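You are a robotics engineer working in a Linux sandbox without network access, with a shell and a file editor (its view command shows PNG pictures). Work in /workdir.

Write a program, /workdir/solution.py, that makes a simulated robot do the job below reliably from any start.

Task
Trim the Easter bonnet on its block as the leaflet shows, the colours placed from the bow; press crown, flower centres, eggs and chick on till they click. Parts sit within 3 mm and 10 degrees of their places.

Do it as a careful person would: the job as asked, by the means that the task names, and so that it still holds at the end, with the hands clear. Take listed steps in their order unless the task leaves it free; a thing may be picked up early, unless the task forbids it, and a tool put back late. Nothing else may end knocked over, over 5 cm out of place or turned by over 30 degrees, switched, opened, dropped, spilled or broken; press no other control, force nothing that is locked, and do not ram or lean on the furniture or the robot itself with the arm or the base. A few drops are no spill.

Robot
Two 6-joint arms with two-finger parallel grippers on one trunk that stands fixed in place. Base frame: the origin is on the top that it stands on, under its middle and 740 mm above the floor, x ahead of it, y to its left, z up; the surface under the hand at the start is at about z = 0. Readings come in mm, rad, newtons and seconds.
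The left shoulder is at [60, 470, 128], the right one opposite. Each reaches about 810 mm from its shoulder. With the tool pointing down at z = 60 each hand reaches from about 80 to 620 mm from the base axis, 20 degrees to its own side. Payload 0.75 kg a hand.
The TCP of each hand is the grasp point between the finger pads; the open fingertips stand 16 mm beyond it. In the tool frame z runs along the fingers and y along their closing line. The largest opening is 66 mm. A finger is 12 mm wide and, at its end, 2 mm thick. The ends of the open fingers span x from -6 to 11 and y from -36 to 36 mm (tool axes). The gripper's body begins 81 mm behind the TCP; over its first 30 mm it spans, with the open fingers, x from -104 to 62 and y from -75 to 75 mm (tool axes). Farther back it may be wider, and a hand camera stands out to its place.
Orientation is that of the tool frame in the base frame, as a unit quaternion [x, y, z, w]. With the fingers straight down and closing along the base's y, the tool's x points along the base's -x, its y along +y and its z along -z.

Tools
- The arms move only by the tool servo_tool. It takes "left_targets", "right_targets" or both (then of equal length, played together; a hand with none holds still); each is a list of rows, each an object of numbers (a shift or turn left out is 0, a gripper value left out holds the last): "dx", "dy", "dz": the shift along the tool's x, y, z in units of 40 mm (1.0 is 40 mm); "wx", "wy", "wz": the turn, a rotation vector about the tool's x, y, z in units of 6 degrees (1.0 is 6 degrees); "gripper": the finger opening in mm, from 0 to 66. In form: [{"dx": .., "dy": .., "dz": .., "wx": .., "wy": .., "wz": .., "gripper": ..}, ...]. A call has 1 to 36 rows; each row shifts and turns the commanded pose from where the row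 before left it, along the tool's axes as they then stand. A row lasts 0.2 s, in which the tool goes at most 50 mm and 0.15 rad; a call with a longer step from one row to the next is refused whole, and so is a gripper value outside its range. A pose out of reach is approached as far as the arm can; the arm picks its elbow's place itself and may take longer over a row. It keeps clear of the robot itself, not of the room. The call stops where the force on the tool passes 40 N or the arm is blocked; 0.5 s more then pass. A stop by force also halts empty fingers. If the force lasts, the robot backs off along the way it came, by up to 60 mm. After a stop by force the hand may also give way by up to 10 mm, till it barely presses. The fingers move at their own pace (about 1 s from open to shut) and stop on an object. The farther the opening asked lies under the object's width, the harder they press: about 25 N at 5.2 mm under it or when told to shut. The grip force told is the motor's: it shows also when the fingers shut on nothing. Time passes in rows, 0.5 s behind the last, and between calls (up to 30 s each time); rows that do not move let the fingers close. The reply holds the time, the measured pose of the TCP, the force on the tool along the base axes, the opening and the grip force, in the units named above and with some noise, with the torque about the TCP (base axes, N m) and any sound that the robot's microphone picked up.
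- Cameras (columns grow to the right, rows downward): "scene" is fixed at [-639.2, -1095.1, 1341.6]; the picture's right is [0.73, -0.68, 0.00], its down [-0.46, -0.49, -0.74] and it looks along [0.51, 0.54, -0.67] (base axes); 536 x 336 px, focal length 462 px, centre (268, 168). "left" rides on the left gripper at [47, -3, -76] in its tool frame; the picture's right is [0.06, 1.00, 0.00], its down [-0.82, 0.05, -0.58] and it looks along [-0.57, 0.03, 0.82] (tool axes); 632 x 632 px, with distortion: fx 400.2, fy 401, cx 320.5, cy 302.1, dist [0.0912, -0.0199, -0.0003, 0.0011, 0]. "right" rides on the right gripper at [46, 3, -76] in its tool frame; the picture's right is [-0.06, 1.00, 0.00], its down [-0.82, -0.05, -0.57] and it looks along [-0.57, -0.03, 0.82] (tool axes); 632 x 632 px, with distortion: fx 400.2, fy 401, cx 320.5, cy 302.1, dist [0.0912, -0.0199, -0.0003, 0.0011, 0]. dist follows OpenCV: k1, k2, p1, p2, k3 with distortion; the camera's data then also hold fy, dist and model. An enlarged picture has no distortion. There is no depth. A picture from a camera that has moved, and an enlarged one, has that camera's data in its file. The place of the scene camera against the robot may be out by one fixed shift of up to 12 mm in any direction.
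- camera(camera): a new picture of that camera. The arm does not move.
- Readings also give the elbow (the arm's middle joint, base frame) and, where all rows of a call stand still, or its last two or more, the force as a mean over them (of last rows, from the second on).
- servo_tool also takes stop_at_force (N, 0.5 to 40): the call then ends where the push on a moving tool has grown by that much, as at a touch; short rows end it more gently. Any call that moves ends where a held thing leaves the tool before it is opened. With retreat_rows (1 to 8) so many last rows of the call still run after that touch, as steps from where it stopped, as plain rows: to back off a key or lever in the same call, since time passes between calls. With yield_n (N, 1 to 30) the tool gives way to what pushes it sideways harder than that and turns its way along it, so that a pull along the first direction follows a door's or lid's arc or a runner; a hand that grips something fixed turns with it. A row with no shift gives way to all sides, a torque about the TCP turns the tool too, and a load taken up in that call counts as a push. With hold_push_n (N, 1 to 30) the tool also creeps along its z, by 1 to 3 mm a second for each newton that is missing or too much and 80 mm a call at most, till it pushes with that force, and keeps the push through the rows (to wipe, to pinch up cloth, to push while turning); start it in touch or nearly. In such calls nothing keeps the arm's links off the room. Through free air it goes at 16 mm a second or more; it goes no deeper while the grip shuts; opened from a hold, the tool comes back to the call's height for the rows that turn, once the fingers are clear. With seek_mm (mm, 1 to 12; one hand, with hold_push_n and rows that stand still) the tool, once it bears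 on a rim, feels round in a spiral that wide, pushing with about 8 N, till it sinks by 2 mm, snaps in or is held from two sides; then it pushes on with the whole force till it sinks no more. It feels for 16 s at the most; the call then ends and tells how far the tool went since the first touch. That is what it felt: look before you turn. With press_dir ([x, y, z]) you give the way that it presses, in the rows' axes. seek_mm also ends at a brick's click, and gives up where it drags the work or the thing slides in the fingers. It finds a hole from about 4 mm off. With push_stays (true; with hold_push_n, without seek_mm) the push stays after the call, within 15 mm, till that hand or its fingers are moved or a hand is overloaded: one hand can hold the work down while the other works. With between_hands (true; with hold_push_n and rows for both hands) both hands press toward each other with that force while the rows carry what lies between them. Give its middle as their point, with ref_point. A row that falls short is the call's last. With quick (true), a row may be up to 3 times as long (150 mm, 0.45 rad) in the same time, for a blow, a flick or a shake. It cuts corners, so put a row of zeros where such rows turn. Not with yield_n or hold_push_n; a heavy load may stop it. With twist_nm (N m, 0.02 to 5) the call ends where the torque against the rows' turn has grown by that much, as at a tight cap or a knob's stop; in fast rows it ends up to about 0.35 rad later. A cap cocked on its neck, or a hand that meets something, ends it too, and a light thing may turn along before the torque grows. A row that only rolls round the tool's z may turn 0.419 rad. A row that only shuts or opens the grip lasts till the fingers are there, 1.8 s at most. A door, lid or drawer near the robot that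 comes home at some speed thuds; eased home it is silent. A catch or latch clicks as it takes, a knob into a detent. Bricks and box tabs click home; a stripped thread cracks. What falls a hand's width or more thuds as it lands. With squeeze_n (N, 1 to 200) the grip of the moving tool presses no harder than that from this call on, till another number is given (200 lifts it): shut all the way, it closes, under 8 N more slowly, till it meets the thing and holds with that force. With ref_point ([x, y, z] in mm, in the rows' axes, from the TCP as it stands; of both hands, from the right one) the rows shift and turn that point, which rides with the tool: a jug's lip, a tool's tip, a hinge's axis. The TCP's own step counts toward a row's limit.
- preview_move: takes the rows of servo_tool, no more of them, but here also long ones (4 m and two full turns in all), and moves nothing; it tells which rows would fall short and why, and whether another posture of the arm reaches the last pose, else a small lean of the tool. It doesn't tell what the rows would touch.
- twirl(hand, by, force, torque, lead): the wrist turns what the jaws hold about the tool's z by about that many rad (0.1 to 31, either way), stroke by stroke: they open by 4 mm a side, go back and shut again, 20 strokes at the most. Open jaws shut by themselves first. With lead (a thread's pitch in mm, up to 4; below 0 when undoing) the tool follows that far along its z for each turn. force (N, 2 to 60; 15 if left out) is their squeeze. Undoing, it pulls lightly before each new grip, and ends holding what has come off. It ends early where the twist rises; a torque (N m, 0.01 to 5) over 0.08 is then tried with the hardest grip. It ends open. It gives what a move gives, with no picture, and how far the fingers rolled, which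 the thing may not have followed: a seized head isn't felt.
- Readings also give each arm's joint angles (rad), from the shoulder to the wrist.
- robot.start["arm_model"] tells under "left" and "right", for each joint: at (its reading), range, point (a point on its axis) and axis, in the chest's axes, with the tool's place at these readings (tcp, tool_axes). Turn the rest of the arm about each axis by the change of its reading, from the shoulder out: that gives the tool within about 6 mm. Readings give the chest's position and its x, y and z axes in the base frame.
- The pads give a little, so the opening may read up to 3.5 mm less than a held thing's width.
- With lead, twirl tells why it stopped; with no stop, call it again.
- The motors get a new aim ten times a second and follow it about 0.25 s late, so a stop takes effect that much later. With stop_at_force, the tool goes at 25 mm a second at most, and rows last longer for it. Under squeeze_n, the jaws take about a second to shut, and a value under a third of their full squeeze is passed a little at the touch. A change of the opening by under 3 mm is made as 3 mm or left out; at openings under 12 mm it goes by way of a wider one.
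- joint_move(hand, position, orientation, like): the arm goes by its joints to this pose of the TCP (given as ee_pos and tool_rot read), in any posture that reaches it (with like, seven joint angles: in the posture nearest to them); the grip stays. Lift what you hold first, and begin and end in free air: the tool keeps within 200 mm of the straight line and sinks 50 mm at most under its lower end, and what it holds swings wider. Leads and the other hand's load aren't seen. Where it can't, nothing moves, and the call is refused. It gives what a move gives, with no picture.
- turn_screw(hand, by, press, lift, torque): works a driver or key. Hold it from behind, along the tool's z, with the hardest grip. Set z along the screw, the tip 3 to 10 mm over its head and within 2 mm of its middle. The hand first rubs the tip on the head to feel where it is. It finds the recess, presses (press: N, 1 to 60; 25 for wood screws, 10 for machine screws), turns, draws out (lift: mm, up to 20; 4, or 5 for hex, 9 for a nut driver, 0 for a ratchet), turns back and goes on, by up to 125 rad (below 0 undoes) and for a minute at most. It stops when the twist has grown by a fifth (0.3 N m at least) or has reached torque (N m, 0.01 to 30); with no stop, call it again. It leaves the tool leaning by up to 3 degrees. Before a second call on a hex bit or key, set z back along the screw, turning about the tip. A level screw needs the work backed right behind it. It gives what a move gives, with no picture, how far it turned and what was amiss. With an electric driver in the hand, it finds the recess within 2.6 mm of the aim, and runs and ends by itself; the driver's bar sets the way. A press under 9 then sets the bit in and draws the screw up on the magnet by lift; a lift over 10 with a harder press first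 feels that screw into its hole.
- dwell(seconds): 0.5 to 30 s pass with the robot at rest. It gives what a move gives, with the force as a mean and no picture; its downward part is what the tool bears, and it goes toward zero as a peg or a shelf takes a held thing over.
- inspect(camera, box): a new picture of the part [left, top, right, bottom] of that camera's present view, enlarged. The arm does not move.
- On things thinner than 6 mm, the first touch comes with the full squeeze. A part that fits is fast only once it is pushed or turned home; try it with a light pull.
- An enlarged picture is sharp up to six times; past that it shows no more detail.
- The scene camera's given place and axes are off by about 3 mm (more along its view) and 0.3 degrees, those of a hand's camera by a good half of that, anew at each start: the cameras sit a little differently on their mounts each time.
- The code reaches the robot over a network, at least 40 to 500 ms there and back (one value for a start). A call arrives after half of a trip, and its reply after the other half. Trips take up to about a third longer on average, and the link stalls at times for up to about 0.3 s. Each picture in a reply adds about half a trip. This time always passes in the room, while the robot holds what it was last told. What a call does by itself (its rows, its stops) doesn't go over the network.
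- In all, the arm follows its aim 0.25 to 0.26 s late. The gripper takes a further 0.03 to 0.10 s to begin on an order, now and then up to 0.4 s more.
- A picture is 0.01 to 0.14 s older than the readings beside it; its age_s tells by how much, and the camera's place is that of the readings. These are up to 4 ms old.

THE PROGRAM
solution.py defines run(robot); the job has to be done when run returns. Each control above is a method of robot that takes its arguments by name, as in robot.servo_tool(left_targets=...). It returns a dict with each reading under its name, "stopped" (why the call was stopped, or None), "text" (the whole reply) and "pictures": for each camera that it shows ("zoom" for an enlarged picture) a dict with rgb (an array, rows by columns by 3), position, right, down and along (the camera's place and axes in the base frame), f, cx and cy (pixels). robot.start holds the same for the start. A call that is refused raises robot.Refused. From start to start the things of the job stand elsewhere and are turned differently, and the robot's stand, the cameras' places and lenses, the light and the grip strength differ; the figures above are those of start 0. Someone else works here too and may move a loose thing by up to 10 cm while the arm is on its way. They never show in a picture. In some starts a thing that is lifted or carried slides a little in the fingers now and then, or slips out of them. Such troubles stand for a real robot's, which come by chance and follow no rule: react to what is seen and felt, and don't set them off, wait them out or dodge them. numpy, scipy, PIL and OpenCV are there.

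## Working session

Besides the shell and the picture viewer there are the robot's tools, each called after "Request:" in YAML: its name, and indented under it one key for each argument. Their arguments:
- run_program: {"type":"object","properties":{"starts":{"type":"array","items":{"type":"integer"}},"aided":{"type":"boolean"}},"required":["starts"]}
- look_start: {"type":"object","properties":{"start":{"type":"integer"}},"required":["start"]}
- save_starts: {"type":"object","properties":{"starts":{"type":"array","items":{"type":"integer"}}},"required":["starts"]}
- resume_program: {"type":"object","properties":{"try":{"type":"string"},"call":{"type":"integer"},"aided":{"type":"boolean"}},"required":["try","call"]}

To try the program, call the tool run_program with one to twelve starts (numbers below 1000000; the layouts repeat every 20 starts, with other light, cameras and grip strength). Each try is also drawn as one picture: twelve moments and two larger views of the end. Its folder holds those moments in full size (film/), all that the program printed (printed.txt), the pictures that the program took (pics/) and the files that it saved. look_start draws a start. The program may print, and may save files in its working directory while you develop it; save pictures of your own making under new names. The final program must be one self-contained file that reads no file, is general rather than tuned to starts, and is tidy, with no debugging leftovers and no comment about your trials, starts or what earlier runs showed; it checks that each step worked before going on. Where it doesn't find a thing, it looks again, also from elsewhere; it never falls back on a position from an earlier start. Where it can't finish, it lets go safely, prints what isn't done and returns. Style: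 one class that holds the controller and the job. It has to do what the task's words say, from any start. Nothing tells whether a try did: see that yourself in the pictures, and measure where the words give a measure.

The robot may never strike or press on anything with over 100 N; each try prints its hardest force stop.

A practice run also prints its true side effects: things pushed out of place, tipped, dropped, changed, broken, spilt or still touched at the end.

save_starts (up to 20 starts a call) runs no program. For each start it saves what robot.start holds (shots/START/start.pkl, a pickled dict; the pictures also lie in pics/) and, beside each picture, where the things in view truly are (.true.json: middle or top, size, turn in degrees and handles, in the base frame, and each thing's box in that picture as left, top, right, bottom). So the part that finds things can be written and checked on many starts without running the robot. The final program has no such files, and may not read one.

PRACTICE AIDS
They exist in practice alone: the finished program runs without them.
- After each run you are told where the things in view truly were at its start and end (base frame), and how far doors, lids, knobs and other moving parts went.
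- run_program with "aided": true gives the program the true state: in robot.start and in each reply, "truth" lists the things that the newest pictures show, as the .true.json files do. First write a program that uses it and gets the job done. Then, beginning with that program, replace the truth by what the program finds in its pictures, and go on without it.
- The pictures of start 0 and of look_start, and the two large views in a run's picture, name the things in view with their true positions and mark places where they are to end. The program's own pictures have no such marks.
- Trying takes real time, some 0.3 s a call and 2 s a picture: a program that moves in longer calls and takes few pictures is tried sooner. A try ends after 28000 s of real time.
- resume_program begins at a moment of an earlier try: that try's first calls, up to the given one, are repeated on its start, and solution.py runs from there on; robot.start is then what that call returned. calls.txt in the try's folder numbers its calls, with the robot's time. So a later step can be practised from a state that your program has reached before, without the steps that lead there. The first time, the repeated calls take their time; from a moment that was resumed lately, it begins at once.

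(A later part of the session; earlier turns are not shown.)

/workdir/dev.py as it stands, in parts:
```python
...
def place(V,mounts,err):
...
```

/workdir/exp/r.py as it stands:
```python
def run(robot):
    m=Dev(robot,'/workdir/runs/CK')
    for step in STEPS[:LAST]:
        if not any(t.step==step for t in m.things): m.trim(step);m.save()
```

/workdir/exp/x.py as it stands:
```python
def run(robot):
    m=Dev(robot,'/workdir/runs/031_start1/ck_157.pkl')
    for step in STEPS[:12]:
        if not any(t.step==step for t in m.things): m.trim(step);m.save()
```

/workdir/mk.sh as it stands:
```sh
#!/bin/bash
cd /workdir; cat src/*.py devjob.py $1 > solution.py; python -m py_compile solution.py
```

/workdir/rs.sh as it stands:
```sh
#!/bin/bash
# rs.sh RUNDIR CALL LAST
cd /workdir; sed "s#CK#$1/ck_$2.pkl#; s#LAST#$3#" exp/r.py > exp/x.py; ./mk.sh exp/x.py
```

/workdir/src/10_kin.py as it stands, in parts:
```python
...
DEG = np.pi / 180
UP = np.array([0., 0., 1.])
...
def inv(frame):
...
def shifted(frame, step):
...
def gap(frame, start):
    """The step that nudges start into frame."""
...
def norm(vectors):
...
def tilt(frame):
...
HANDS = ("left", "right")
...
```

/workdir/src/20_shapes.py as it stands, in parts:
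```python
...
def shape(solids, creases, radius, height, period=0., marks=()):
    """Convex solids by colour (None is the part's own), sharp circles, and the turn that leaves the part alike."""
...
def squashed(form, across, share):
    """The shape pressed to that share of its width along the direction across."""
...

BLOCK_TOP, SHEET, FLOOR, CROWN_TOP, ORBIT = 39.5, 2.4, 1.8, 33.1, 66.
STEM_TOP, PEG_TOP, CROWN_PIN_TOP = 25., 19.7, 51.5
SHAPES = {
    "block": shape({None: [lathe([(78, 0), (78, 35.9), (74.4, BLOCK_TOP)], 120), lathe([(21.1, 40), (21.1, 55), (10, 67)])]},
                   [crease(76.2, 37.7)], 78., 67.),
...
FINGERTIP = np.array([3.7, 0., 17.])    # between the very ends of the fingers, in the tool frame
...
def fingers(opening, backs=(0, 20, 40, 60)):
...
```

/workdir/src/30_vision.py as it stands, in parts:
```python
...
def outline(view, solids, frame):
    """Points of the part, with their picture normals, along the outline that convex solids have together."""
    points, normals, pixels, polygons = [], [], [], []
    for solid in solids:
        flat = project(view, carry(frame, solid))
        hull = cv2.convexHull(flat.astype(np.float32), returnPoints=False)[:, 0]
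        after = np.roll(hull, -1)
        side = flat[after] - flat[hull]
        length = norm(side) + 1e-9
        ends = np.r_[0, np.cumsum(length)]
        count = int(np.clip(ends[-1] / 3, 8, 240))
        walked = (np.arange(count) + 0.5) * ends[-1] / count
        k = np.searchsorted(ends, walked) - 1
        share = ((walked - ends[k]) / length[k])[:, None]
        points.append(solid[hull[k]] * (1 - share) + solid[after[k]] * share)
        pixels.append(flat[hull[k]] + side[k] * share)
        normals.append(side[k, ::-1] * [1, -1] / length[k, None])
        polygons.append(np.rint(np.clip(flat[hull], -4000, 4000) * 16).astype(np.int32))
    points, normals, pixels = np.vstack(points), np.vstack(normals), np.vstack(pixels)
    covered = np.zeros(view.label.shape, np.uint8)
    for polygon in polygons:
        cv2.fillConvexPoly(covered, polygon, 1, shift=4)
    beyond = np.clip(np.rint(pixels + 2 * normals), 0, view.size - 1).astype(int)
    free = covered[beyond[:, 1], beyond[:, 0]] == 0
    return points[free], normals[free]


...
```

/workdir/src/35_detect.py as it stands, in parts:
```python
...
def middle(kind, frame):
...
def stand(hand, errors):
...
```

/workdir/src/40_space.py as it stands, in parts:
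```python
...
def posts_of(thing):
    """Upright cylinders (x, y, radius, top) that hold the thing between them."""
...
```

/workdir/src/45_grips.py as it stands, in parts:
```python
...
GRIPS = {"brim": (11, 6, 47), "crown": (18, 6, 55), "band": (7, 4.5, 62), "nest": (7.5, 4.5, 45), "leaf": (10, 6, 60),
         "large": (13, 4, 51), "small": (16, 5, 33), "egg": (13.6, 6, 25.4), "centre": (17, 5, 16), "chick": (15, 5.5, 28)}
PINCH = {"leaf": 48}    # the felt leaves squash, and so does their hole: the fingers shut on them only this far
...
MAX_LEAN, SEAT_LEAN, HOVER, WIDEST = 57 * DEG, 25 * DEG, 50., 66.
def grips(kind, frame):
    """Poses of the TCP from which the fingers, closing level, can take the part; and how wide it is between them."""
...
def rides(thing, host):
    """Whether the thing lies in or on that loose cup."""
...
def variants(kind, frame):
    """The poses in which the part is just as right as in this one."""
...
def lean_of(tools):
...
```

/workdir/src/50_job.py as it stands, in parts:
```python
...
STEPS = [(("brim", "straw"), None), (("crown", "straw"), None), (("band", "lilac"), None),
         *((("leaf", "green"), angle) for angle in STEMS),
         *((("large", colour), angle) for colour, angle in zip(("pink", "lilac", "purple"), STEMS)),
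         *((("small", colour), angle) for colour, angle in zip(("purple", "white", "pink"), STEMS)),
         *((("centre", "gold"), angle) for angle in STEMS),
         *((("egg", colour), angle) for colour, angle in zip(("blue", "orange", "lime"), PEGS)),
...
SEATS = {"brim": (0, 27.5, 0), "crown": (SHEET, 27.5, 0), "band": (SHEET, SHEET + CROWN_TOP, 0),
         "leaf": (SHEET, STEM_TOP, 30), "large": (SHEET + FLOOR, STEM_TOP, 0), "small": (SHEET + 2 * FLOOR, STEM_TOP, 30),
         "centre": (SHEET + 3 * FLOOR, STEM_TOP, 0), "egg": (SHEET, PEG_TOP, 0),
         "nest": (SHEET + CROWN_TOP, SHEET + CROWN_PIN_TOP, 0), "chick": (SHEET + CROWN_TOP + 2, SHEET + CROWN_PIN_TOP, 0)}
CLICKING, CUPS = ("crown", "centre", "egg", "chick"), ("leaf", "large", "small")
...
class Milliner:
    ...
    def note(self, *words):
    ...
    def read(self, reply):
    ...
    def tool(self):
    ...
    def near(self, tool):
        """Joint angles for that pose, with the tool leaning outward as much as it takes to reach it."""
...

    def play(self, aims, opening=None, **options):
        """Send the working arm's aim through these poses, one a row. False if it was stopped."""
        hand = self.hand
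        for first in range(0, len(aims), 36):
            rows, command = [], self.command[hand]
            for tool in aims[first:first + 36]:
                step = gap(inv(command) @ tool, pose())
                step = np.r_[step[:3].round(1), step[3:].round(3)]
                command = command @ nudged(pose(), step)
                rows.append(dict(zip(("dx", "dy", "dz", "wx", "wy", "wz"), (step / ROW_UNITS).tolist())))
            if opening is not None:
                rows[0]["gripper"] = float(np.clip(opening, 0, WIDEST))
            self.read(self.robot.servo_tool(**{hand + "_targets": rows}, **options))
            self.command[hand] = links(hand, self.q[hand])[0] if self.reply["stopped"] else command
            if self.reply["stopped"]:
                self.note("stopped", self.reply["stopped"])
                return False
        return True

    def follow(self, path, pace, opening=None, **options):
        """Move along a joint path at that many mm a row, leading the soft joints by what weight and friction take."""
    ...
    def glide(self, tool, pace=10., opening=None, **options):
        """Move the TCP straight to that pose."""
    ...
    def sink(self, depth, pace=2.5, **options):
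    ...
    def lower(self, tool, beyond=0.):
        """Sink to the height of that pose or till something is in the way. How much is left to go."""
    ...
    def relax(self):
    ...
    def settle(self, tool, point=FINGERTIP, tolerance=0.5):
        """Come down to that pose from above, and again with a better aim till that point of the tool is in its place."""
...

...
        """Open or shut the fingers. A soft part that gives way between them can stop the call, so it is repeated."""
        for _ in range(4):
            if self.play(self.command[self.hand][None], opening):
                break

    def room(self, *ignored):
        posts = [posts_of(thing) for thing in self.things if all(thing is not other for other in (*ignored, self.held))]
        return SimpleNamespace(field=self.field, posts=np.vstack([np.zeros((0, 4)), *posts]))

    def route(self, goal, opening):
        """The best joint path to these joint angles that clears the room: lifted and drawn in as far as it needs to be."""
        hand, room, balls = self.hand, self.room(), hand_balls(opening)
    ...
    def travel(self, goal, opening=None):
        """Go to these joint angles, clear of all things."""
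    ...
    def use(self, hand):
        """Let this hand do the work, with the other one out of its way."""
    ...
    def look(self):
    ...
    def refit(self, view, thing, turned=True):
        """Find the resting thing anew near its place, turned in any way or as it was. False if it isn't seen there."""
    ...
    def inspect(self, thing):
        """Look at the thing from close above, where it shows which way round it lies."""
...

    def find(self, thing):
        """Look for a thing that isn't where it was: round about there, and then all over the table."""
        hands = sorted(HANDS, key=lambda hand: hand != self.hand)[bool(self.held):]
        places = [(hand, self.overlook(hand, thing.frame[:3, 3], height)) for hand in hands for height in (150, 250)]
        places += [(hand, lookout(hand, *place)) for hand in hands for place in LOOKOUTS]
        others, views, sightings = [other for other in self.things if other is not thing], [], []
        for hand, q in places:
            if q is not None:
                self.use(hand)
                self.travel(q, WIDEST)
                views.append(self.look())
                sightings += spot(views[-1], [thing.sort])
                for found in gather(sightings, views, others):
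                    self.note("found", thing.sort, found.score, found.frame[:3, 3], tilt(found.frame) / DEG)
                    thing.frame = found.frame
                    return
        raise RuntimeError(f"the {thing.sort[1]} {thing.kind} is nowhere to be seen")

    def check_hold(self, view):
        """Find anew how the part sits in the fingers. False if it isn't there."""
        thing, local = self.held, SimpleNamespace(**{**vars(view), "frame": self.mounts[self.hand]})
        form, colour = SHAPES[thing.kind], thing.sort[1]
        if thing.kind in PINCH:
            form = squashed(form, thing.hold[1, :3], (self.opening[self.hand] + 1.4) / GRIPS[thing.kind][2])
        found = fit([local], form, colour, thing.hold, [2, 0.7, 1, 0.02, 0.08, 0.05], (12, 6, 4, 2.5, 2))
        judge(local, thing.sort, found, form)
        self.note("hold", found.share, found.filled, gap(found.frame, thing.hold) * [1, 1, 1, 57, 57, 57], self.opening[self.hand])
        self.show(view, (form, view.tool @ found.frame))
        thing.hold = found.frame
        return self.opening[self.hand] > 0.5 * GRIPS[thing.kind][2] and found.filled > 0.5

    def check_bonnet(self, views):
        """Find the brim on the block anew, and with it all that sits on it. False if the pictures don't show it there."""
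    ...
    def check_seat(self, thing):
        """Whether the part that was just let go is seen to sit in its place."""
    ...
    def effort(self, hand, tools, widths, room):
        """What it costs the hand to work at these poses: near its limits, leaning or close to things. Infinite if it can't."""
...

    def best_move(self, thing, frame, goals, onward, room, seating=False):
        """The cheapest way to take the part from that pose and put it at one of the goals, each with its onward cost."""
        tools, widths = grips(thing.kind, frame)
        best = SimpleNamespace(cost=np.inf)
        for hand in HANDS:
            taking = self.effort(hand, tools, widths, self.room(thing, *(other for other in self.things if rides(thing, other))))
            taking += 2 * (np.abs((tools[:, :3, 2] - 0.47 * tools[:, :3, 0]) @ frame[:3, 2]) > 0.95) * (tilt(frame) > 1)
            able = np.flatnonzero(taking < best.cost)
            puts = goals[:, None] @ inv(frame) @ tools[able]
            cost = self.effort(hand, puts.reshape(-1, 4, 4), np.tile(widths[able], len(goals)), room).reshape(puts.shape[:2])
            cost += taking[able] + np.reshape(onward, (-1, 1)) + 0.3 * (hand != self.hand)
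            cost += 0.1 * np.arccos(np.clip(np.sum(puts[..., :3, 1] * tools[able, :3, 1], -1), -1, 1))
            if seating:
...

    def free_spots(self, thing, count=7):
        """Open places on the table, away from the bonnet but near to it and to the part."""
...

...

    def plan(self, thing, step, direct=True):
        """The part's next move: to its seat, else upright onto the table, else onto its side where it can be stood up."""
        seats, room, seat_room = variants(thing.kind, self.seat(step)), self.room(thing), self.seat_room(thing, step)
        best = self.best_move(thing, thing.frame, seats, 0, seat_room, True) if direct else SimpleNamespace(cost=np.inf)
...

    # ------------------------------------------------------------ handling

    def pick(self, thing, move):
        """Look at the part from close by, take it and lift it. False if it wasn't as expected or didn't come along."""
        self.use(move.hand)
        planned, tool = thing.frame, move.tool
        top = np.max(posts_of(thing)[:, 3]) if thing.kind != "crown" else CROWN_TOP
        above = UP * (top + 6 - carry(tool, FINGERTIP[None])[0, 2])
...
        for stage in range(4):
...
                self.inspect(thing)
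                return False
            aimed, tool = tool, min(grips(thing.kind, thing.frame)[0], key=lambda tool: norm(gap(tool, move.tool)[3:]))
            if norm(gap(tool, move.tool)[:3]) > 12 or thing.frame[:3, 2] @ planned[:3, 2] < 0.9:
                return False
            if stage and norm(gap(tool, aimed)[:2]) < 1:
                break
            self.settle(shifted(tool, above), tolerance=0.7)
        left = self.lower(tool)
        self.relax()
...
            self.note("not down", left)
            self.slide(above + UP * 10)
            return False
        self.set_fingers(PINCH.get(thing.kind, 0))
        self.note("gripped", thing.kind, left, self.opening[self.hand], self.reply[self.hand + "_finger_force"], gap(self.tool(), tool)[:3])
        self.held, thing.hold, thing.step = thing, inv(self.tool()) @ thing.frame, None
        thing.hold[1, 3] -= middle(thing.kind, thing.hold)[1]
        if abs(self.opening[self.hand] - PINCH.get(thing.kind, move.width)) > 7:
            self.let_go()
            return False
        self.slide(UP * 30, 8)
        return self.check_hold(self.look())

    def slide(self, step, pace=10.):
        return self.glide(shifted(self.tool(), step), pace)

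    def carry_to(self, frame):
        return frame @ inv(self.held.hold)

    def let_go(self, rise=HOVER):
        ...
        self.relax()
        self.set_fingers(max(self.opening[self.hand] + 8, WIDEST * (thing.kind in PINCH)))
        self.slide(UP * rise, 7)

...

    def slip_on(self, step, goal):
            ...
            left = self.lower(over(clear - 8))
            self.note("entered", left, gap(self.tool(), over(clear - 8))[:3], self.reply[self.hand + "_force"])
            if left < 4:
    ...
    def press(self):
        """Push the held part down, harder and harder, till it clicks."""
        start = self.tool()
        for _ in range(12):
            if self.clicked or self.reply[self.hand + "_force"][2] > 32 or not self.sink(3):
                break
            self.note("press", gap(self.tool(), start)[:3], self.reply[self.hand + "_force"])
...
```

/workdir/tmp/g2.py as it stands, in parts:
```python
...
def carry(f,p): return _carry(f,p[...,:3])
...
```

View /workdir/tmp/m.png

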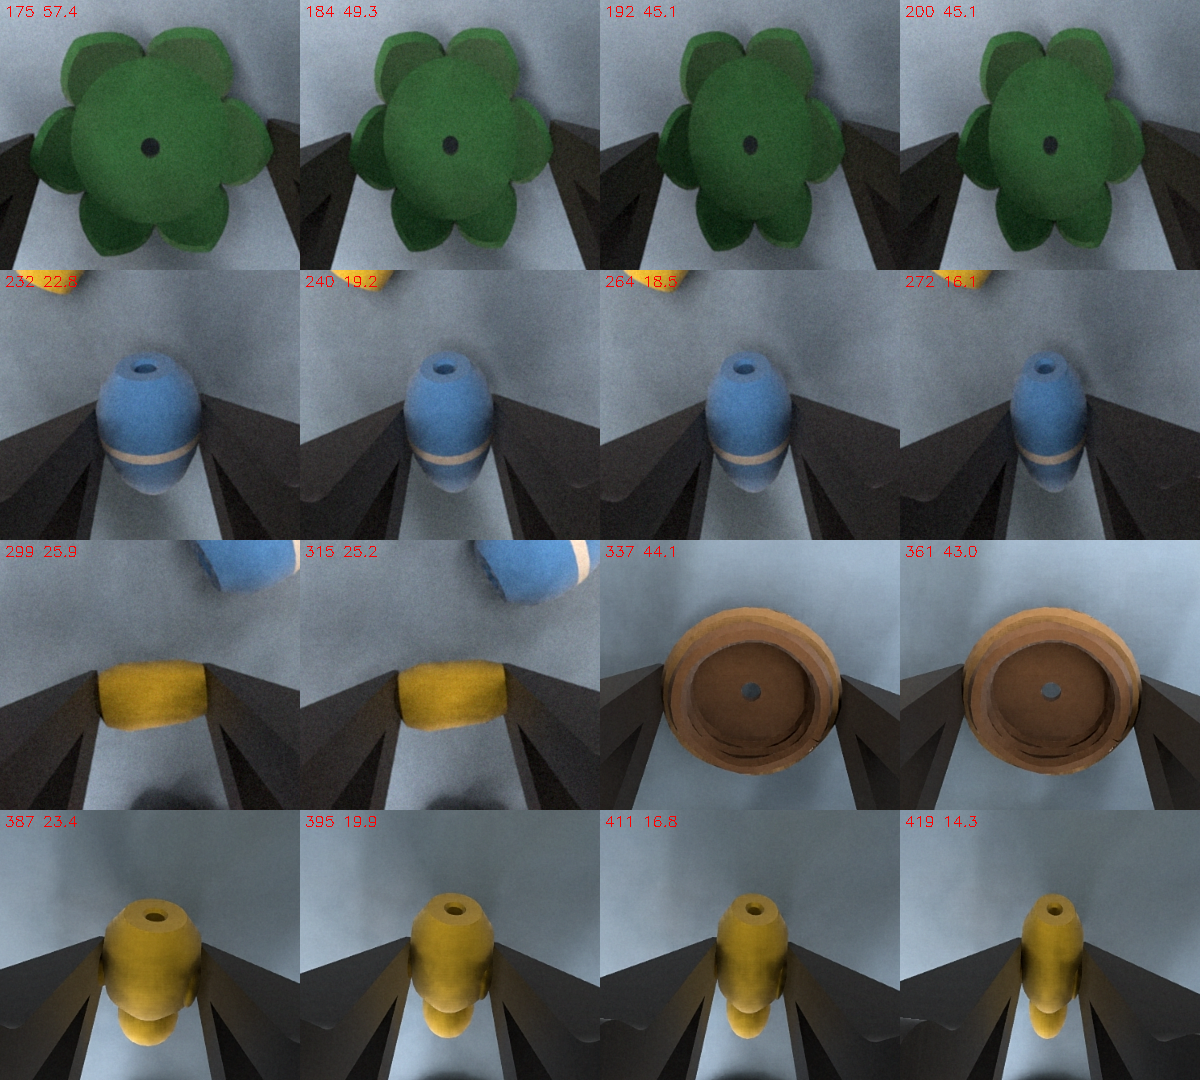

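```bash
cd /workdir; python - <<'E'
s=open('src/45_grips.py').read()
import re
s=re.sub(r'PINCH = .*\n','SOFT = {"leaf": 1.5, "egg": 1, "chick": 1}    # felt parts squash, and so do their holes: they are held with this many N\n',s)
open('src/45_grips.py','w').write(s)
s=open('src/50_job.py').read()
a=s.index("    def set_fingers");b=s.index("    def room")
s=s[:a]+'''    def set_fingers(self, opening):
        self.play(self.command[self.hand][None], opening)

    def grip(self, force=200):
        """Shut the fingers with that force, and wait till they stand."""
        self.play(self.command[self.hand][None], 0, squeeze_n=force)
        for _ in range(4 * (force < 8)):
            before = self.opening[self.hand]
            if self.play(self.command[self.hand][None].repeat(3, 0)) and before - self.opening[self.hand] < 0.5:
                break

'''+s[b:]
s=s.replace("self.set_fingers(PINCH.get(thing.kind, 0))","self.grip(SOFT.get(thing.kind, 200))")
s=s.replace("if abs(self.opening[self.hand] - PINCH.get(thing.kind, move.width)) > 7:","if not (0.6 if thing.kind in SOFT else 0.85) * move.width - 2 < self.opening[self.hand] < move.width + 4:")
s=s.replace("max(self.opening[self.hand] + 8, WIDEST * (thing.kind in PINCH))","max(self.opening[self.hand], thing.width) + 7")
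s=s.replace("self.held, thing.hold, thing.step = thing, inv(self.tool()) @ thing.frame, None","self.held, thing.hold, thing.step, thing.width = thing, inv(self.tool()) @ thing.frame, None, move.width")
s=s.replace('''        if thing.kind in PINCH:
            form = squashed(form, thing.hold[1, :3], (self.opening[self.hand] + 1.4) / GRIPS[thing.kind][2])''','''        if thing.kind in SOFT:
            form = squashed(form, thing.hold[1, :3], min(1, (self.opening[self.hand] + 1.7) / thing.width))''')
s=s.replace('''        start = self.tool()
        for _ in range(12):''','''        start = self.tool()
        if not self.clicked:
            self.grip()
        for _ in range(12):''')
s=s.replace('''            self.note("entered"''','''            self.check_hold(self.look())
            self.note("entered"''')
open('src/50_job.py','w').write(s)
E
./rs.sh 031_start1 157 20
```

```text
(no output)
```

Request:
resume_program:
  try: "031_start1"
  call: 157
  aided: true

```text
start 1: the program crashed; ended at 447 s after 60 calls; force stops 0; side effects: none; picture: runs/038_start1/film.png
truly, at the start (base frame, mm): wooden hat block middle [333.0, 22.0, 34.0], turned -109.0 degrees; bonnet brim middle [273.0, 273.0, 13.0], turned 158.0 degrees; lilac hatband middle [484.0, 201.0, 7.0], turned 101.0 degrees; yarn nest middle [496.0, 314.0, 7.0], turned 171.0 degrees; felt leaf ring middle [232.0, -133.0, 6.0], turned -94.0 degrees; large pink flower middle [404.0, -320.0, 9.0], turned -6.0 degrees; small purple flower middle [444.0, -392.0, 9.0], turned 35.0 degrees; felt leaf ring middle [215.0, -341.0, 6.0], turned -99.0 degrees; large lilac flower middle [292.0, -342.0, 9.0], turned 165.0 degrees; small white flower middle [154.0, -62.0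, 9.0], turned -121.0 degrees; felt leaf ring middle [141.0, -223.0, 6.0], turned 149.0 degrees; large purple flower middle [307.0, -158.0, 9.0], turned -5.0 degrees; small pink flower middle [283.0, -244.0, 9.0], turned -179.0 degrees; bonnet crown middle [480.0, 63.0, 26.0], turned -98.0 degrees; felt chick middle [480.0, 393.0, 12.0], turned 7.0 degrees; flower centre middle [419.0, 244.0, 8.0], turned -168.0 degrees
truly, at the end (base frame, mm): bonnet brim middle [333.0, 23.0, 53.0], turned 91.0 degrees; lilac hatband middle [332.0, 23.0, 50.0], turned 98.0 degrees; yarn nest middle [496.0, 314.0, 7.0], turned 171.0 degrees; felt leaf ring middle [233.0, -133.0, 6.0], turned -94.0 degrees; large pink flower middle [404.0, -320.0, 9.0], turned -6.0 degrees; small purple flower middle [444.0, -392.0, 9.0], turned 35.0 degrees; large lilac flower middle [292.0, -342.0, 9.0], turned 165.0 degrees; small white flower middle [154.0, -62.0, 9.0], turned -121.0 degrees; felt leaf ring middle [343.0, 89.0, 49.0], turned -146.0 degrees; large purple flower middle [307.0, -158.0, 9.0], turned -5.0 degrees; small pink flower middle [283.0, -244.0, 9.0], turned -179.0 degrees; bonnet crown middle [333.0, 23.0, 70.0], turned -98.0 degrees; felt chick middle [480.0, 393.0, 12.0], turned 7.0 degrees; flower centre middle [419.0, 244.0, 8.0], turned -168.0 degrees; blue felt egg middle [357.0, -219.0, 12.0], turned 133.0 degrees; flower centre middle [354.0, -265.0, 8.0], turned -40.0 degrees
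0.45 -0.82 -0.4 ] 1.0 91
[161 334s r] plan [  inf 13.84]
[161 334s r] clear ('egg', 'lime') 13.84 41.0 0.0
[164 346s r] refit egg [0.81 0.81] [ 0.23  0.54 -0.07 -0.34  0.01 -0.29] 1.0 91
[168 354s r] settled 2 [-0.56  0.27 -0.66]
[169 354s r] refit egg [0.8 0.8] [-0.05 -0.39 -0.39 -0.02 -0.03  0.08] 1.0 90
[172 358s r] refit egg [0.27 0.74] [-5.26 -0.56 -0.36 -0.69 -0.    2.07] 0.94 90
[174 361s r] gripped egg 0.17 19.9 3.3 [-1.35 -0.38  0.07]
[176 363s r] hold 0.84 0.91 [-0.24  0.15  1.12 -0.07 -2.14 -0.03] 19.9
[180 382s r] hold 0.92 0.89 [-0.33 -0.03  0.85 -0.09  0.19 -0.09] 19.9
[183 386s r] put -1.19 [-0.38 -0.35 -1.2   0.   -0.    0.  ]
[187 392s r] refit egg [0.7  0.68] [-0.6   1.19 -1.19 -0.01  0.02  4.7 ] 0.99 0
[187 392s r] move (('leaf', 'green'), 80) 6.27 True 23.0 [ 143.05 -224.33   -0.5 ]
[190 405s r] refit leaf [0.78 0.79] [ 0.14 -0.22  0.47 -0.44  0.2   0.17] 1.0 0
[192 408s r] settled 0 [-0.37  0.22 -0.33]
[193 408s r] refit leaf [0.71 0.71] [ 0.14 -0.16  0.02  0.03  0.17  0.  ] 1.0 0
[196 412s r] refit leaf [0.61 0.61] [-0.11 -0.12  0.03 -0.07 -0.1   0.02] 0.98 0
[198 414s r] gripped leaf -0.38 59.1 0.8 [-0.14 -0.18 -0.36]
[200 416s r] hold 0.64 0.97 [-1.15 -0.16  1.16 -0.   -0.27 -0.03] 59.1
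[202 424s r] hold 0.67 0.97 [ 0.17  0.02  0.29 -0.14 -0.08  0.14] 59.1
[202 424s r] bonnet 0.0 0.0 [-0.04  0.05 -1.01 -0.09  0.11  0.11] 39.49
[205 428s r] hold 0.72 0.97 [-0.06 -0.03  0.15  0.05 -0.1  -0.13] 59.1
[205 428s r] bonnet 0.4 2.0 [ 1.72 -3.73 -0.11 -0.03  0.04  1.32] 40.4
  [208] TEXT ['stopped in row 5 (right hand): the held thing left the tool; the commanded pose is now the measured one'] []
[208 433s r] stopped stopped in row 5 (right hand): the held thing left the tool; the commanded pose is now the measured one
[211 440s r] settled 4 [-0.01  0.05 -0.88]
[214 443s r] hold 0.29 0.97 [-1.1  -0.43 -0.04 -0.27  1.4   2.55] 0.0
[214 443s r] entered 4.64 [2.12 2.83 5.2 ] [0.4, 0.1, 8.1]
[217 447s r] hold 0.0 0.0 [0. 0. 0. 0. 0. 0.] 0.0
Traceback (most recent call last):
  File "solution.py", line 1551, in run
    if not any(t.step==step for t in m.things): m.trim(step);m.save()
                                                ~~~~~~^^^^^^
  File "solution.py", line 1508, in trim
    raise RuntimeError("slip")
RuntimeError: slip
```

```bash
cd /workdir/runs/038_start1; python ../../mont.py 3 0.7 d_176.jpg d_180.jpg d_187.jpg d_202.jpg d_205.jpg d_214.jpg
```

```text
(no output)
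```

View /workdir/tmp/m.png

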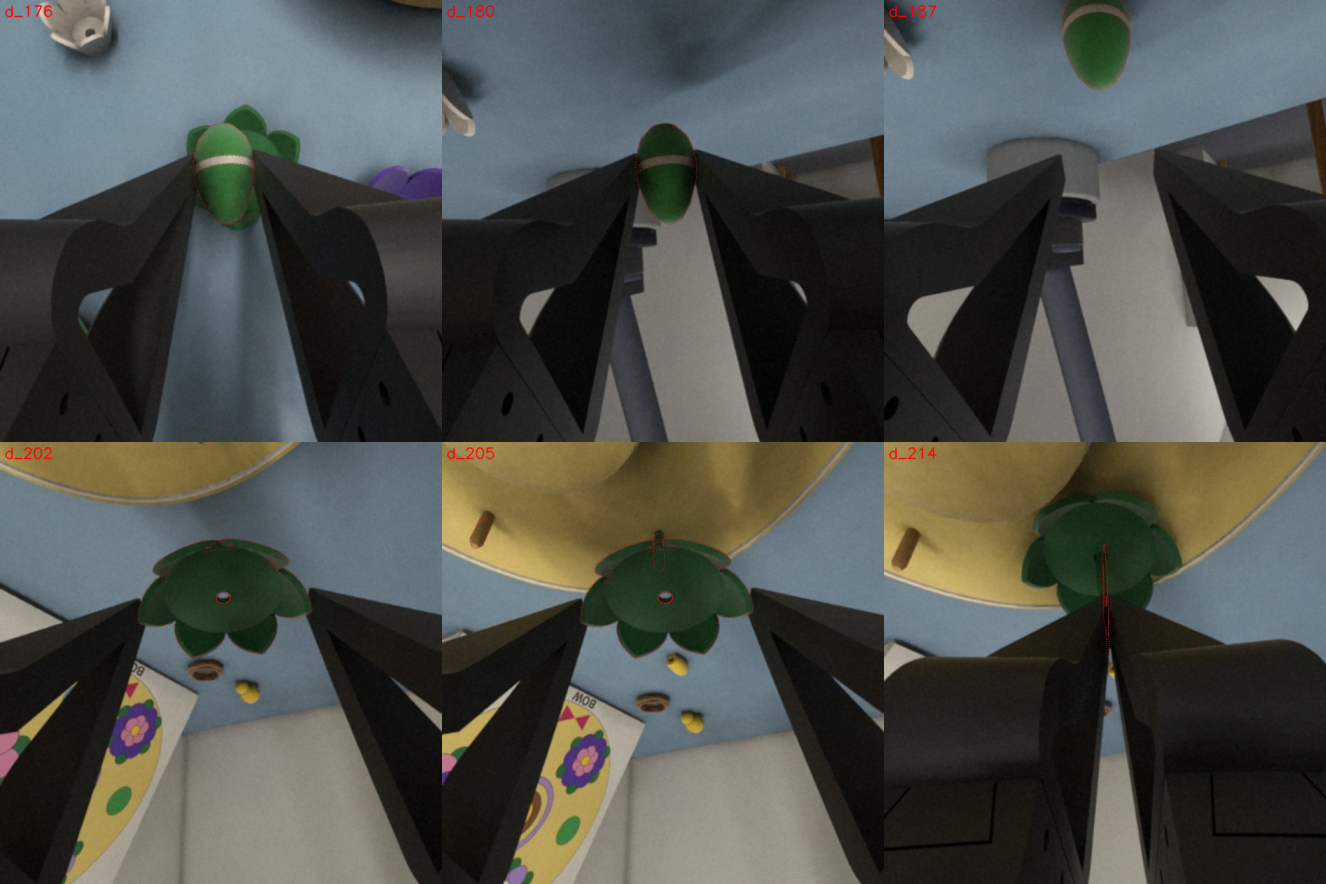

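```bash
cd /workdir; python - <<'E'
import re
s=open('src/30_vision.py').read()
s=s.replace('''        length = norm(side) + 1e-9
        ends = np.r_[0, np.cumsum(length)]
        count = int(np.clip(ends[-1] / 3, 8, 240))
        walked = (np.arange(count) + 0.5) * ends[-1] / count
        k = np.searchsorted(ends, walked) - 1
        share = ((walked - ends[k]) / length[k])[:, None]
''','''        length = norm(side) + 1e-9
        inside = (np.abs(flat - view.size / 2) < view.size).all(1)
        ends = np.r_[0, np.cumsum(length * (inside[hull] & inside[after]) + 1e-9)]
        count = int(np.clip(ends[-1] / 3, 8, 240))
        walked = (np.arange(count) + 0.5) * ends[-1] / count
        k = np.searchsorted(ends, walked) - 1
        share = ((walked - ends[k]) / length[k])[:, None]
''')
open('src/30_vision.py','w').write(s)
s=open('src/20_shapes.py').read()
s=s.replace("ORBIT = 39.5, 2.4","ORBIT = 40.2, 2.4").replace("(74.4, BLOCK_TOP)","(74.4, 39.5)")
open('src/20_shapes.py','w').write(s)
s=open('src/45_grips.py').read()
s=re.sub(r'SOFT = .*\n','SOFT = {"leaf": 55, "egg": 23, "chick": 24}    # felt parts squash, holes and all: they are pinched just to this width\n',s)
open('src/45_grips.py','w').write(s)

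s=open('src/50_job.py').read()
s=s.replace('''    def play(self, aims, opening=None, **options):
        """Send the working arm's aim through these poses, one a row. False if it was stopped."""''','''    def play(self, aims, opening=None, may_stop=False, **options):
        """Send the working arm's aim through these poses, one a row. False if it was stopped, where that may be."""''')
s=s.replace('''            if self.reply["stopped"]:
                self.note("stopped", self.reply["stopped"])
                return False
''','''            if self.reply["stopped"] and not may_stop:
                raise RuntimeError(self.reply["stopped"])
            if self.reply["stopped"]:
                return False
''')
a=s.index("    def set_fingers");b=s.index("    def room")
s=s[:a]+'''    def rise(self, height, pace=8.):
        self.follow(np.array([self.near(shifted(self.tool(), UP * lift)) for lift in np.linspace(0, height, 6)]), pace)

    def set_fingers(self, opening, rows=1, **options):
        return self.play(self.command[self.hand][None].repeat(rows, 0), opening, True, **options)

    def grip(self, width=None):
        """Shut the fingers hard, or with just the force that pinches a soft part to that width."""
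        for force in (1, 1.5, 2, 2.5, 3, 4, 5) if width else [200]:
            self.set_fingers(0, 6 if width else 2, squeeze_n=force)
            if width and self.opening[self.hand] <= width:
                break

'''+s[b:]
a=s.index("    def best_move");b=s.index("    def free_spots")
s=s[:a]+'''    def takings(self, thing, frame):
        """For each hand, the grips on the part in that pose, its width in them and their cost; of a held part, its hold."""
        if thing is self.held and frame is thing.frame:
            return {self.hand: ((frame @ inv(thing.hold))[None], np.array([thing.width]), np.zeros(1))}
        tools, widths = grips(thing.kind, frame)
        room = self.room(thing, *(other for other in self.things if rides(thing, other)))
        end_on = (np.abs((tools[:, :3, 2] - 0.47 * tools[:, :3, 0]) @ frame[:3, 2]) > 0.95) * (tilt(frame) > 1)
        return {hand: (tools, widths, self.effort(hand, tools, widths, room) + 2 * end_on + 0.3 * (hand != self.hand))
                for hand in HANDS}

    def best_move(self, thing, frame, goals, onward, room, seating=False):
        """The cheapest way to take the part from that pose and put it at one of the goals, each with its onward cost."""
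        best = SimpleNamespace(cost=np.inf)
        for hand, (tools, widths, taking) in self.takings(thing, frame).items():
            able = np.flatnonzero(taking < best.cost)
            puts = goals[:, None] @ inv(frame) @ tools[able]
            cost = self.effort(hand, puts.reshape(-1, 4, 4), np.tile(widths[able], len(goals)), room).reshape(puts.shape[:2])
            cost += taking[able] + np.reshape(onward, (-1, 1))
            cost += 0.1 * np.arccos(np.clip(np.sum(puts[..., :3, 1] * tools[able, :3, 1], -1), -1, 1))
            if seating:
                cost += np.where(lean_of(puts) < SEAT_LEAN + 0.1 * bool(self.held), 10 * lean_of(puts) ** 2, np.inf)
            if cost.size and cost.min() < best.cost:
                goal, k = np.unravel_index(cost.argmin(), cost.shape)
                best = SimpleNamespace(cost=cost.min(), hand=hand, tool=tools[able[k]], width=widths[able[k]], goal=goals[goal],
                                       seating=seating)
        return best

'''+s[b:]
a=s.index("    # ------------------------------------------------------------ handling")
s=s[:a]+'''    # ------------------------------------------------------------ handling

    def pick(self, thing, move):
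        """Look at the part from close by, take it and lift it. False if it wasn't as expected."""
        self.use(move.hand)
        planned, tool = thing.frame, move.tool
        top = np.max(posts_of(thing)[:, 3]) if thing.kind != "crown" else CROWN_TOP
        above = UP * (top + 6 - carry(tool, FINGERTIP[None])[0, 2])
        self.travel(self.near(shifted(tool, UP * (110 if thing.kind == "brim" else HOVER))), min(move.width + 8, WIDEST))
        for stage in range(4):
            if not self.refit(self.look(), thing, stage == 0 and tilt(thing.frame) < 1):
                self.inspect(thing)
                return False
            aimed, tool = tool, min(grips(thing.kind, thing.frame)[0], key=lambda tool: norm(gap(tool, move.tool)[3:]))
            if norm(gap(tool, move.tool)[:3]) > 12 or thing.frame[:3, 2] @ planned[:3, 2] < 0.9:
                return False
            if stage and norm(gap(tool, aimed)[:2]) < 1:
                break
            self.settle(shifted(tool, above), tolerance=0.7)
        left = self.lower(tool)
        self.relax()
        if left > 3 or not self.refit(self.look(), thing, False):
            self.note("not down", left)
            self.rise(above[2] + 10)
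            return False
        self.grip(SOFT.get(thing.kind))
        self.note("gripped", thing.kind, left, self.opening[self.hand], self.reply[self.hand + "_finger_force"], gap(self.tool(), tool)[:3])
        self.held, thing.hold, thing.step, thing.width = thing, inv(self.tool()) @ thing.frame, None, move.width
        thing.hold[1, 3] -= middle(thing.kind, thing.hold)[1]
        if not (0.6 if thing.kind in SOFT else 0.85) * move.width - 2 < self.opening[self.hand] < move.width + 4:
            self.let_go()
            return False
        self.rise(30)
        self.check_hold(self.look())
        return True

    def carry_to(self, frame):
        return frame @ inv(self.held.hold)

    def let_go(self, height=HOVER):
        """Open the fingers a little and draw them off upward."""
        self.relax()
        thing, self.held = self.held, None
        thing.frame = self.tool() @ thing.hold
        self.set_fingers(max(self.opening[self.hand], thing.width) + 7, 2)
        self.rise(height, 7)

    def put(self, goal):
        """Set the held part down on the table."""
        self.travel(self.near(self.carry_to(shifted(goal, UP * 25))))
        self.check_hold(self.look())
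        self.glide(self.carry_to(shifted(goal, UP * 8)))
        self.note("put", self.lower(self.carry_to(goal), 1.), gap(self.tool() @ self.held.hold, goal) * [1, 1, 1, 57, 57, 57])
        self.let_go(35)

    def slip_on(self, step, goal):
        """Bring the held part over its pin or post and lower it to its seat. False if it doesn't get there."""
        thing, (height, tip, _) = self.held, SEATS[self.held.kind]
        on_brim, clear = thing.kind != "brim", tip - height

        def seat(lift):
            return shifted(min(variants(thing.kind, self.seat(step)), key=lambda seat: norm(gap(seat, goal)[3:])), UP * lift)

        def over(lift):
            return self.carry_to(seat(lift))

        views = []
        for lift in (23, 10):
            if lift == 23:
                self.travel(self.near(self.sighting(over(clear + lift), seat(clear)[:3, 3]) if on_brim else over(clear + lift)))
            else:
                self.glide(over(clear + 20))
                self.glide(over(clear + lift))
            views.append(self.look())
            self.check_hold(views[-1])
            if on_brim:
                self.check_bonnet(views)
        self.settle(over(clear + 4), thing.hold[:3, 3])
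        self.lower(over(clear - 8))
        self.check_hold(self.look())
        off = gap(self.tool() @ thing.hold, seat(clear - 8))
        self.note("entered", off * [1, 1, 1, 57, 57, 57], self.reply[self.hand + "_force"])
        if off[2] < 4 and norm(off[3:5]) < 0.15:
            left = self.lower(over(0), 1.5)
            self.note("lowered", left, gap(self.tool(), over(0)) * [1, 1, 1, 57, 57, 57], self.reply[self.hand + "_force"])
            if left < 4 + 3 * (thing.kind in CLICKING):
                return True
        self.rise(over(clear + 15)[2, 3] - self.tool()[2, 3], 5)
        return False

    def press(self):
        """Push the held part down, harder and harder, till it clicks."""
        start = self.tool()
        if not self.clicked:
            self.grip()
        for _ in range(12):
            if self.clicked or self.reply[self.hand + "_force"][2] > 32 or not self.sink(3, may_stop=True):
                break
            self.note("press", gap(self.tool(), start)[:3], self.reply[self.hand + "_force"])
        return self.clicked

    # ------------------------------------------------------------ the steps

    def fetch(self, step):
        """Pick up the step's part, or first what lies in it. False if that didn't work out."""
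        loose = [thing for thing in self.things if thing.sort == step[0] and not thing.step]
        thing = min(loose, key=lambda thing: self.plan(thing, step).cost) if len(loose) > 1 else loose[0]
        thing = next((other for other in self.things if rides(other, thing)), thing)
        if tilt(thing.frame) > 1:
            self.inspect(thing)
        move = self.plan(thing, step)
        self.note("move", step, thing.sort, move.cost, move.seating, lean_of(move.tool) / DEG, thing.frame[:3, 3])
        return self.pick(thing, move)

    def deliver(self, step):
        """Seat the held part, or put it down where it can be taken better."""
        thing, move = self.held, self.plan(self.held, step)
        self.clicked = False
        if not move.seating:
            self.put(move.goal)
        elif self.slip_on(step, move.goal):
            if thing.kind in CLICKING:
                self.press()
            self.let_go()
            thing.step = step
            self.note("seated", self.check_seat(thing), self.clicked)

    def trim(self, step):
        """Put the step's part in its place."""
        for _ in range(10):
            if any(thing.step == step for thing in self.things):
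                return
            if self.held or self.fetch(step):
                self.deliver(step)
        raise RuntimeError("tries")
'''
s=s.replace('''    def plan(self, thing, step, direct=True):
        """The part's next move: to its seat, else upright onto the table, else onto its side where it can be stood up."""
''','''    def plan(self, thing, step):
        """The part's next move: to its seat if it is due, else upright onto the table, else to where it can be stood up."""
        direct, step = thing.sort == step[0], next(own for own in [step, *STEPS] if own[0] == thing.sort)
''')
s=s.replace('''    def find(self, thing):''','''    def sighting(self, tool, point):
        """The tool's pose, shifted sideways so that its camera sees the point past what it holds."""
        camera, ray = (tool @ self.mounts[self.hand])[:3, 3], tool[:3, 2] - 0.1 * tool[:3, 0]
        return shifted(tool, point - camera - ray * (point[2] - camera[2]) / ray[2])

    def find(self, thing):''')
s=s.replace('''        return self.opening[self.hand] > 0.5 * GRIPS[thing.kind][2] and found.filled > 0.5
''','''        if self.opening[self.hand] < 0.4 * thing.width or found.filled < 0.5:
            raise RuntimeError("the part has left the fingers")
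''').replace("Find anew how the part sits in the fingers. False if it isn't there.","Find anew how the part sits in the fingers.")
open('src/50_job.py','w').write(s)
E
./rs.sh 031_start1 157 20
```

```text
(no output)
```

Request:
resume_program:
  try: "031_start1"
  call: 157
  aided: true

```text
start 1: the program crashed; ended at 604 s after 153 calls; force stops 0; side effects: hat large is still touched; hat large does not stay where it was left; picture: runs/039_start1/film.png
truly, at the start (base frame, mm): wooden hat block middle [333.0, 22.0, 34.0], turned -109.0 degrees; bonnet brim middle [273.0, 273.0, 13.0], turned 158.0 degrees; lilac hatband middle [484.0, 201.0, 7.0], turned 101.0 degrees; yarn nest middle [496.0, 314.0, 7.0], turned 171.0 degrees; felt leaf ring middle [232.0, -133.0, 6.0], turned -94.0 degrees; large pink flower middle [404.0, -320.0, 9.0], turned -6.0 degrees; small purple flower middle [444.0, -392.0, 9.0], turned 35.0 degrees; felt leaf ring middle [215.0, -341.0, 6.0], turned -99.0 degrees; large lilac flower middle [292.0, -342.0, 9.0], turned 165.0 degrees; small white flower middle [154.0, -62.0, 9.0], turned -121.0 degrees; felt leaf ring middle [141.0, -223.0, 6.0], turned 149.0 degrees; large purple flower middle [307.0, -158.0, 9.0], turned -5.0 degrees; small pink flower middle [283.0, -244.0, 9.0], turned -179.0 degrees; bonnet crown middle [480.0, 63.0, 26.0], turned -98.0 degrees; felt chick middle [480.0, 393.0, 12.0], turned 7.0 degrees; flower centre middle [419.0, 244.0, 8.0], turned -168.0 degrees
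truly, at the end (base frame, mm): bonnet brim middle [335.0, 22.0, 53.0], turned 91.0 degrees; lilac hatband middle [339.0, 48.0, 75.0], turned 120.0 degrees; yarn nest middle [496.0, 314.0, 7.0], turned 171.0 degrees; felt leaf ring middle [273.0, -1.0, 49.0], turned -149.0 degrees; large pink flower middle [345.0, 86.0, 85.0], turned -18.0 degrees; small purple flower middle [444.0, -392.0, 9.0], turned 35.0 degrees; felt leaf ring middle [387.0, -20.0, 49.0], turned -148.0 degrees; small white flower middle [154.0, -62.0, 9.0], turned -121.0 degrees; felt leaf ring middle [346.0, 86.0, 55.0], turned -138.0 degrees; large purple flower middle [307.0, -158.0, 9.0], turned -5.0 degrees; small pink flower middle [283.0, -244.0, 9.0], turned -179.0 degrees; bonnet crown middle [342.0, 62.0, 79.0], turned -127.0 degrees; felt chick middle [480.0, 393.0, 12.0], turned 7.0 degrees; flower centre middle [419.0, 244.0, 8.0], turned -168.0 degrees; orange felt egg middle [497.0, -158.0, 22.0], turned 141.0 degrees; flower centre middle [451.0, -149.0, 8.0], turned -152.0 degrees
265 529s r] bonnet 0.96 73.0 [-0.16  0.05  0.16  0.03  0.13 -0.02] 40.1
[268 533s r] hold 0.8 0.97 [ 0.    0.05  0.03 -0.24  0.03 -0.02] 50.8
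[268 533s r] bonnet 0.97 129.0 [ 0.02 -0.01  0.06  0.01  0.03  0.01] 40.16
[271 539s r] settled 1 [-0.18  0.16 -0.21]
[274 541s r] hold 0.81 0.98 [-0.2  -0.03 -0.06  0.1  -1.12 -0.03] 50.8
[274 541s r] entered [ 0.23 -0.99 -1.61 -0.71 -1.01  0.19] [4.8, 7.0, 1.0]
[277 545s r] lowered -0.49 [-0.28 -1.06 -0.49 -0.31 -1.23  0.44] [1.4, 2.1, 2.6]
[281 551s r] bonnet 0.97 86.0 [-0.05  0.18 -0.42  0.06  0.01 -1.3 ] 39.75
[281 551s r] seat leaf 0.94 0.98 [ 0.01  0.12  1.37 -0.12 -0.1   1.56]
[281 551s r] seated True False
[281 551s r] checkpoint 
[281 551s r] move (('large', 'pink'), 80) ('large', 'pink') 4.87 True 23.0 [ 406.99 -319.34    0.93]
[283 555s r] refit large [0.9  0.91] [-0.66  0.19 -0.15 -0.42  0.89 59.77] 1.0 0
[287 564s r] settled 2 [0.18 0.72 0.38]
[288 564s r] refit large [0.94 0.94] [-0.11 -0.04 -0.1  -0.04  0.05 -0.14] 1.0 0
[291 567s r] refit large [0.94 0.94] [ 0.34 -0.04 -0.25  0.1  -0.25  0.03] 1.0 0
[292 568s r] gripped large 0.79 49.7 32.2 [ 0.09 -0.2   0.48]
[294 570s r] hold 0.97 0.98 [-0.28 -0.27 -0.73  0.43 -0.06  0.08] 49.7
[296 578s r] hold 0.16 0.84 [-1.24 -0.09 -0.6   0.19  0.5  -0.09] 49.7
[296 578s r] bonnet 0.98 142.0 [ 1.35  1.38  0.55 -0.11 -0.17 -0.26] 40.3
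[299 583s r] hold 0.11 0.76 [ 0.23 -0.35  0.12 -0.13 -0.59 -0.45] 49.7
[299 583s r] bonnet 0.83 184.0 [ 0.07 -0.05 -0.02  0.09  0.08 -0.01] 40.28
[308 602s r] settled 6 [ 0.13 -0.6  -2.93]
[310 604s r] hold 0.08 0.45 [-0.11  0.31  0.61 -0.05  1.22  0.44] 49.7
Traceback (most recent call last):
  File "solution.py", line 1561, in run
    if not any(t.step==step for t in m.things): m.trim(step);m.save()
                                                ~~~~~~^^^^^^
  File "solution.py", line 1518, in trim
    self.deliver(step)
    ~~~~~~~~~~~~^^^^^^
  File "solution.py", line 1505, in deliver
    elif self.slip_on(step, move.goal):
         ~~~~~~~~~~~~^^^^^^^^^^^^^^^^^
  File "solution.py", line 1464, in slip_on
    self.check_hold(self.look())
    ~~~~~~~~~~~~~~~^^^^^^^^^^^^^
  File "solution.py", line 1271, in check_hold
    raise RuntimeError("the part has left the fingers")
RuntimeError: the part has left the fingers
```

```bash
cd /workdir/runs/039_start1; grep -E "move|gripped|bonnet|entered|lowered|seat|settled|TEXT" printed.txt | cut -c1-150 | head -50; python ../../mont.py 3 0.7 d_274.jpg d_281.jpg d_294.jpg d_296.jpg d_299.jpg d_310.jpg
```

```text
[161 334s r] move (('leaf', 'green'), 80) ('egg', 'lime') 13.85 False 41.0 [ 230.14 -128.74   15.35]
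[166 349s r] settled 0 [ 0.19  0.36 -2.11]
[171 356s r] gripped egg -0.7 19.2 3.2 [-1.64 -0.05 -0.52]
[184 388s r] move (('leaf', 'green'), 80) ('leaf', 'green') 6.27 True 23.0 [ 143.05 -224.33   -0.5 ]
[191 409s r] settled 2 [ 0.25 -0.3  -0.  ]
[197 417s r] gripped leaf -0.25 54.9 0.7 [-0.65  0.66 -0.65]
[201 427s r] bonnet 0.94 101.0 [ 0.23 -2.25 -0.95 -0.22  0.02 -0.33] 39.55
[204 431s r] bonnet 0.98 182.0 [ 0.16 -0.66  1.26 -0.1   0.45  0.61] 40.81
[207 436s r] settled 1 [-0.25  0.04 -1.15]
[210 439s r] entered [ 0.47  0.23  1.88  5.73 -3.35  0.08] [2.9, 4.1, 1.5]
[214 444s r] lowered -1.42 [-1.01 -1.08 -1.42  6.66 -3.73  0.3 ] [0.8, 2.2, 5.8]
[218 450s r] bonnet 0.93 87.0 [-0.61  0.74 -0.92  0.28 -0.53  0.2 ] 39.89
[218 450s r] seat leaf 0.82 0.98 [ 0.1  -0.36  1.32  0.06 -0.   -0.28]
[218 450s r] seated True False
[218 450s r] move (('leaf', 'green'), 200) ('leaf', 'green') 2.31 True 0.0 [ 233.43 -133.45    0.  ]
[224 463s r] settled 2 [-0.28 -0.39 -0.17]
[229 469s r] gripped leaf 0.61 53.9 1.2 [0.75 0.94 0.26]
[233 478s r] bonnet 0.96 80.0 [-0.06  0.1   0.14 -0.04  0.13  0.11] 40.03
[236 481s r] bonnet 0.96 219.0 [-0.03 -0.06 -0.09 -0.   -0.15 -0.05] 39.94
[241 492s r] settled 3 [ 0.01 -0.22  0.06]
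[244 494s r] entered [ 0.42 -0.46  0.13  0.99 -3.86 -0.03] [1.2, 2.7, 2.1]
[246 497s r] lowered -0.52 [-1.24 -0.81 -0.52  1.23 -3.95  0.1 ] [-1.0, -1.4, 4.6]
[250 503s r] bonnet 0.96 161.0 [-0.15  0.04  0.   -0.02  0.04  0.12] 39.94
[250 503s r] seat leaf 0.9 0.98 [-0.55 -0.28  1.11  0.11 -0.17  0.23]
[250 503s r] seated True False
[250 503s r] move (('leaf', 'green'), 320) ('leaf', 'green') 3.51 True 0.0 [ 218.1  -341.18   -0.3 ]
[254 511s r] settled 0 [ 0.44  0.15 -0.05]
[261 521s r] gripped leaf -0.5 50.8 1.7 [ 0.48  1.18 -0.66]
[265 529s r] bonnet 0.96 73.0 [-0.16  0.05  0.16  0.03  0.13 -0.02] 40.1
[268 533s r] bonnet 0.97 129.0 [ 0.02 -0.01  0.06  0.01  0.03  0.01] 40.16
[271 539s r] settled 1 [-0.18  0.16 -0.21]
[274 541s r] entered [ 0.23 -0.99 -1.61 -0.71 -1.01  0.19] [4.8, 7.0, 1.0]
[277 545s r] lowered -0.49 [-0.28 -1.06 -0.49 -0.31 -1.23  0.44] [1.4, 2.1, 2.6]
[281 551s r] bonnet 0.97 86.0 [-0.05  0.18 -0.42  0.06  0.01 -1.3 ] 39.75
[281 551s r] seat leaf 0.94 0.98 [ 0.01  0.12  1.37 -0.12 -0.1   1.56]
[281 551s r] seated True False
[281 551s r] move (('large', 'pink'), 80) ('large', 'pink') 4.87 True 23.0 [ 406.99 -319.34    0.93]
[287 564s r] settled 2 [0.18 0.72 0.38]
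[292 568s r] gripped large 0.79 49.7 32.2 [ 0.09 -0.2   0.48]
[296 578s r] bonnet 0.98 142.0 [ 1.35  1.38  0.55 -0.11 -0.17 -0.26] 40.3
[299 583s r] bonnet 0.83 184.0 [ 0.07 -0.05 -0.02  0.09  0.08 -0.01] 40.28
[308 602s r] settled 6 [ 0.13 -0.6  -2.93]
    elif self.slip_on(step, move.goal):
```

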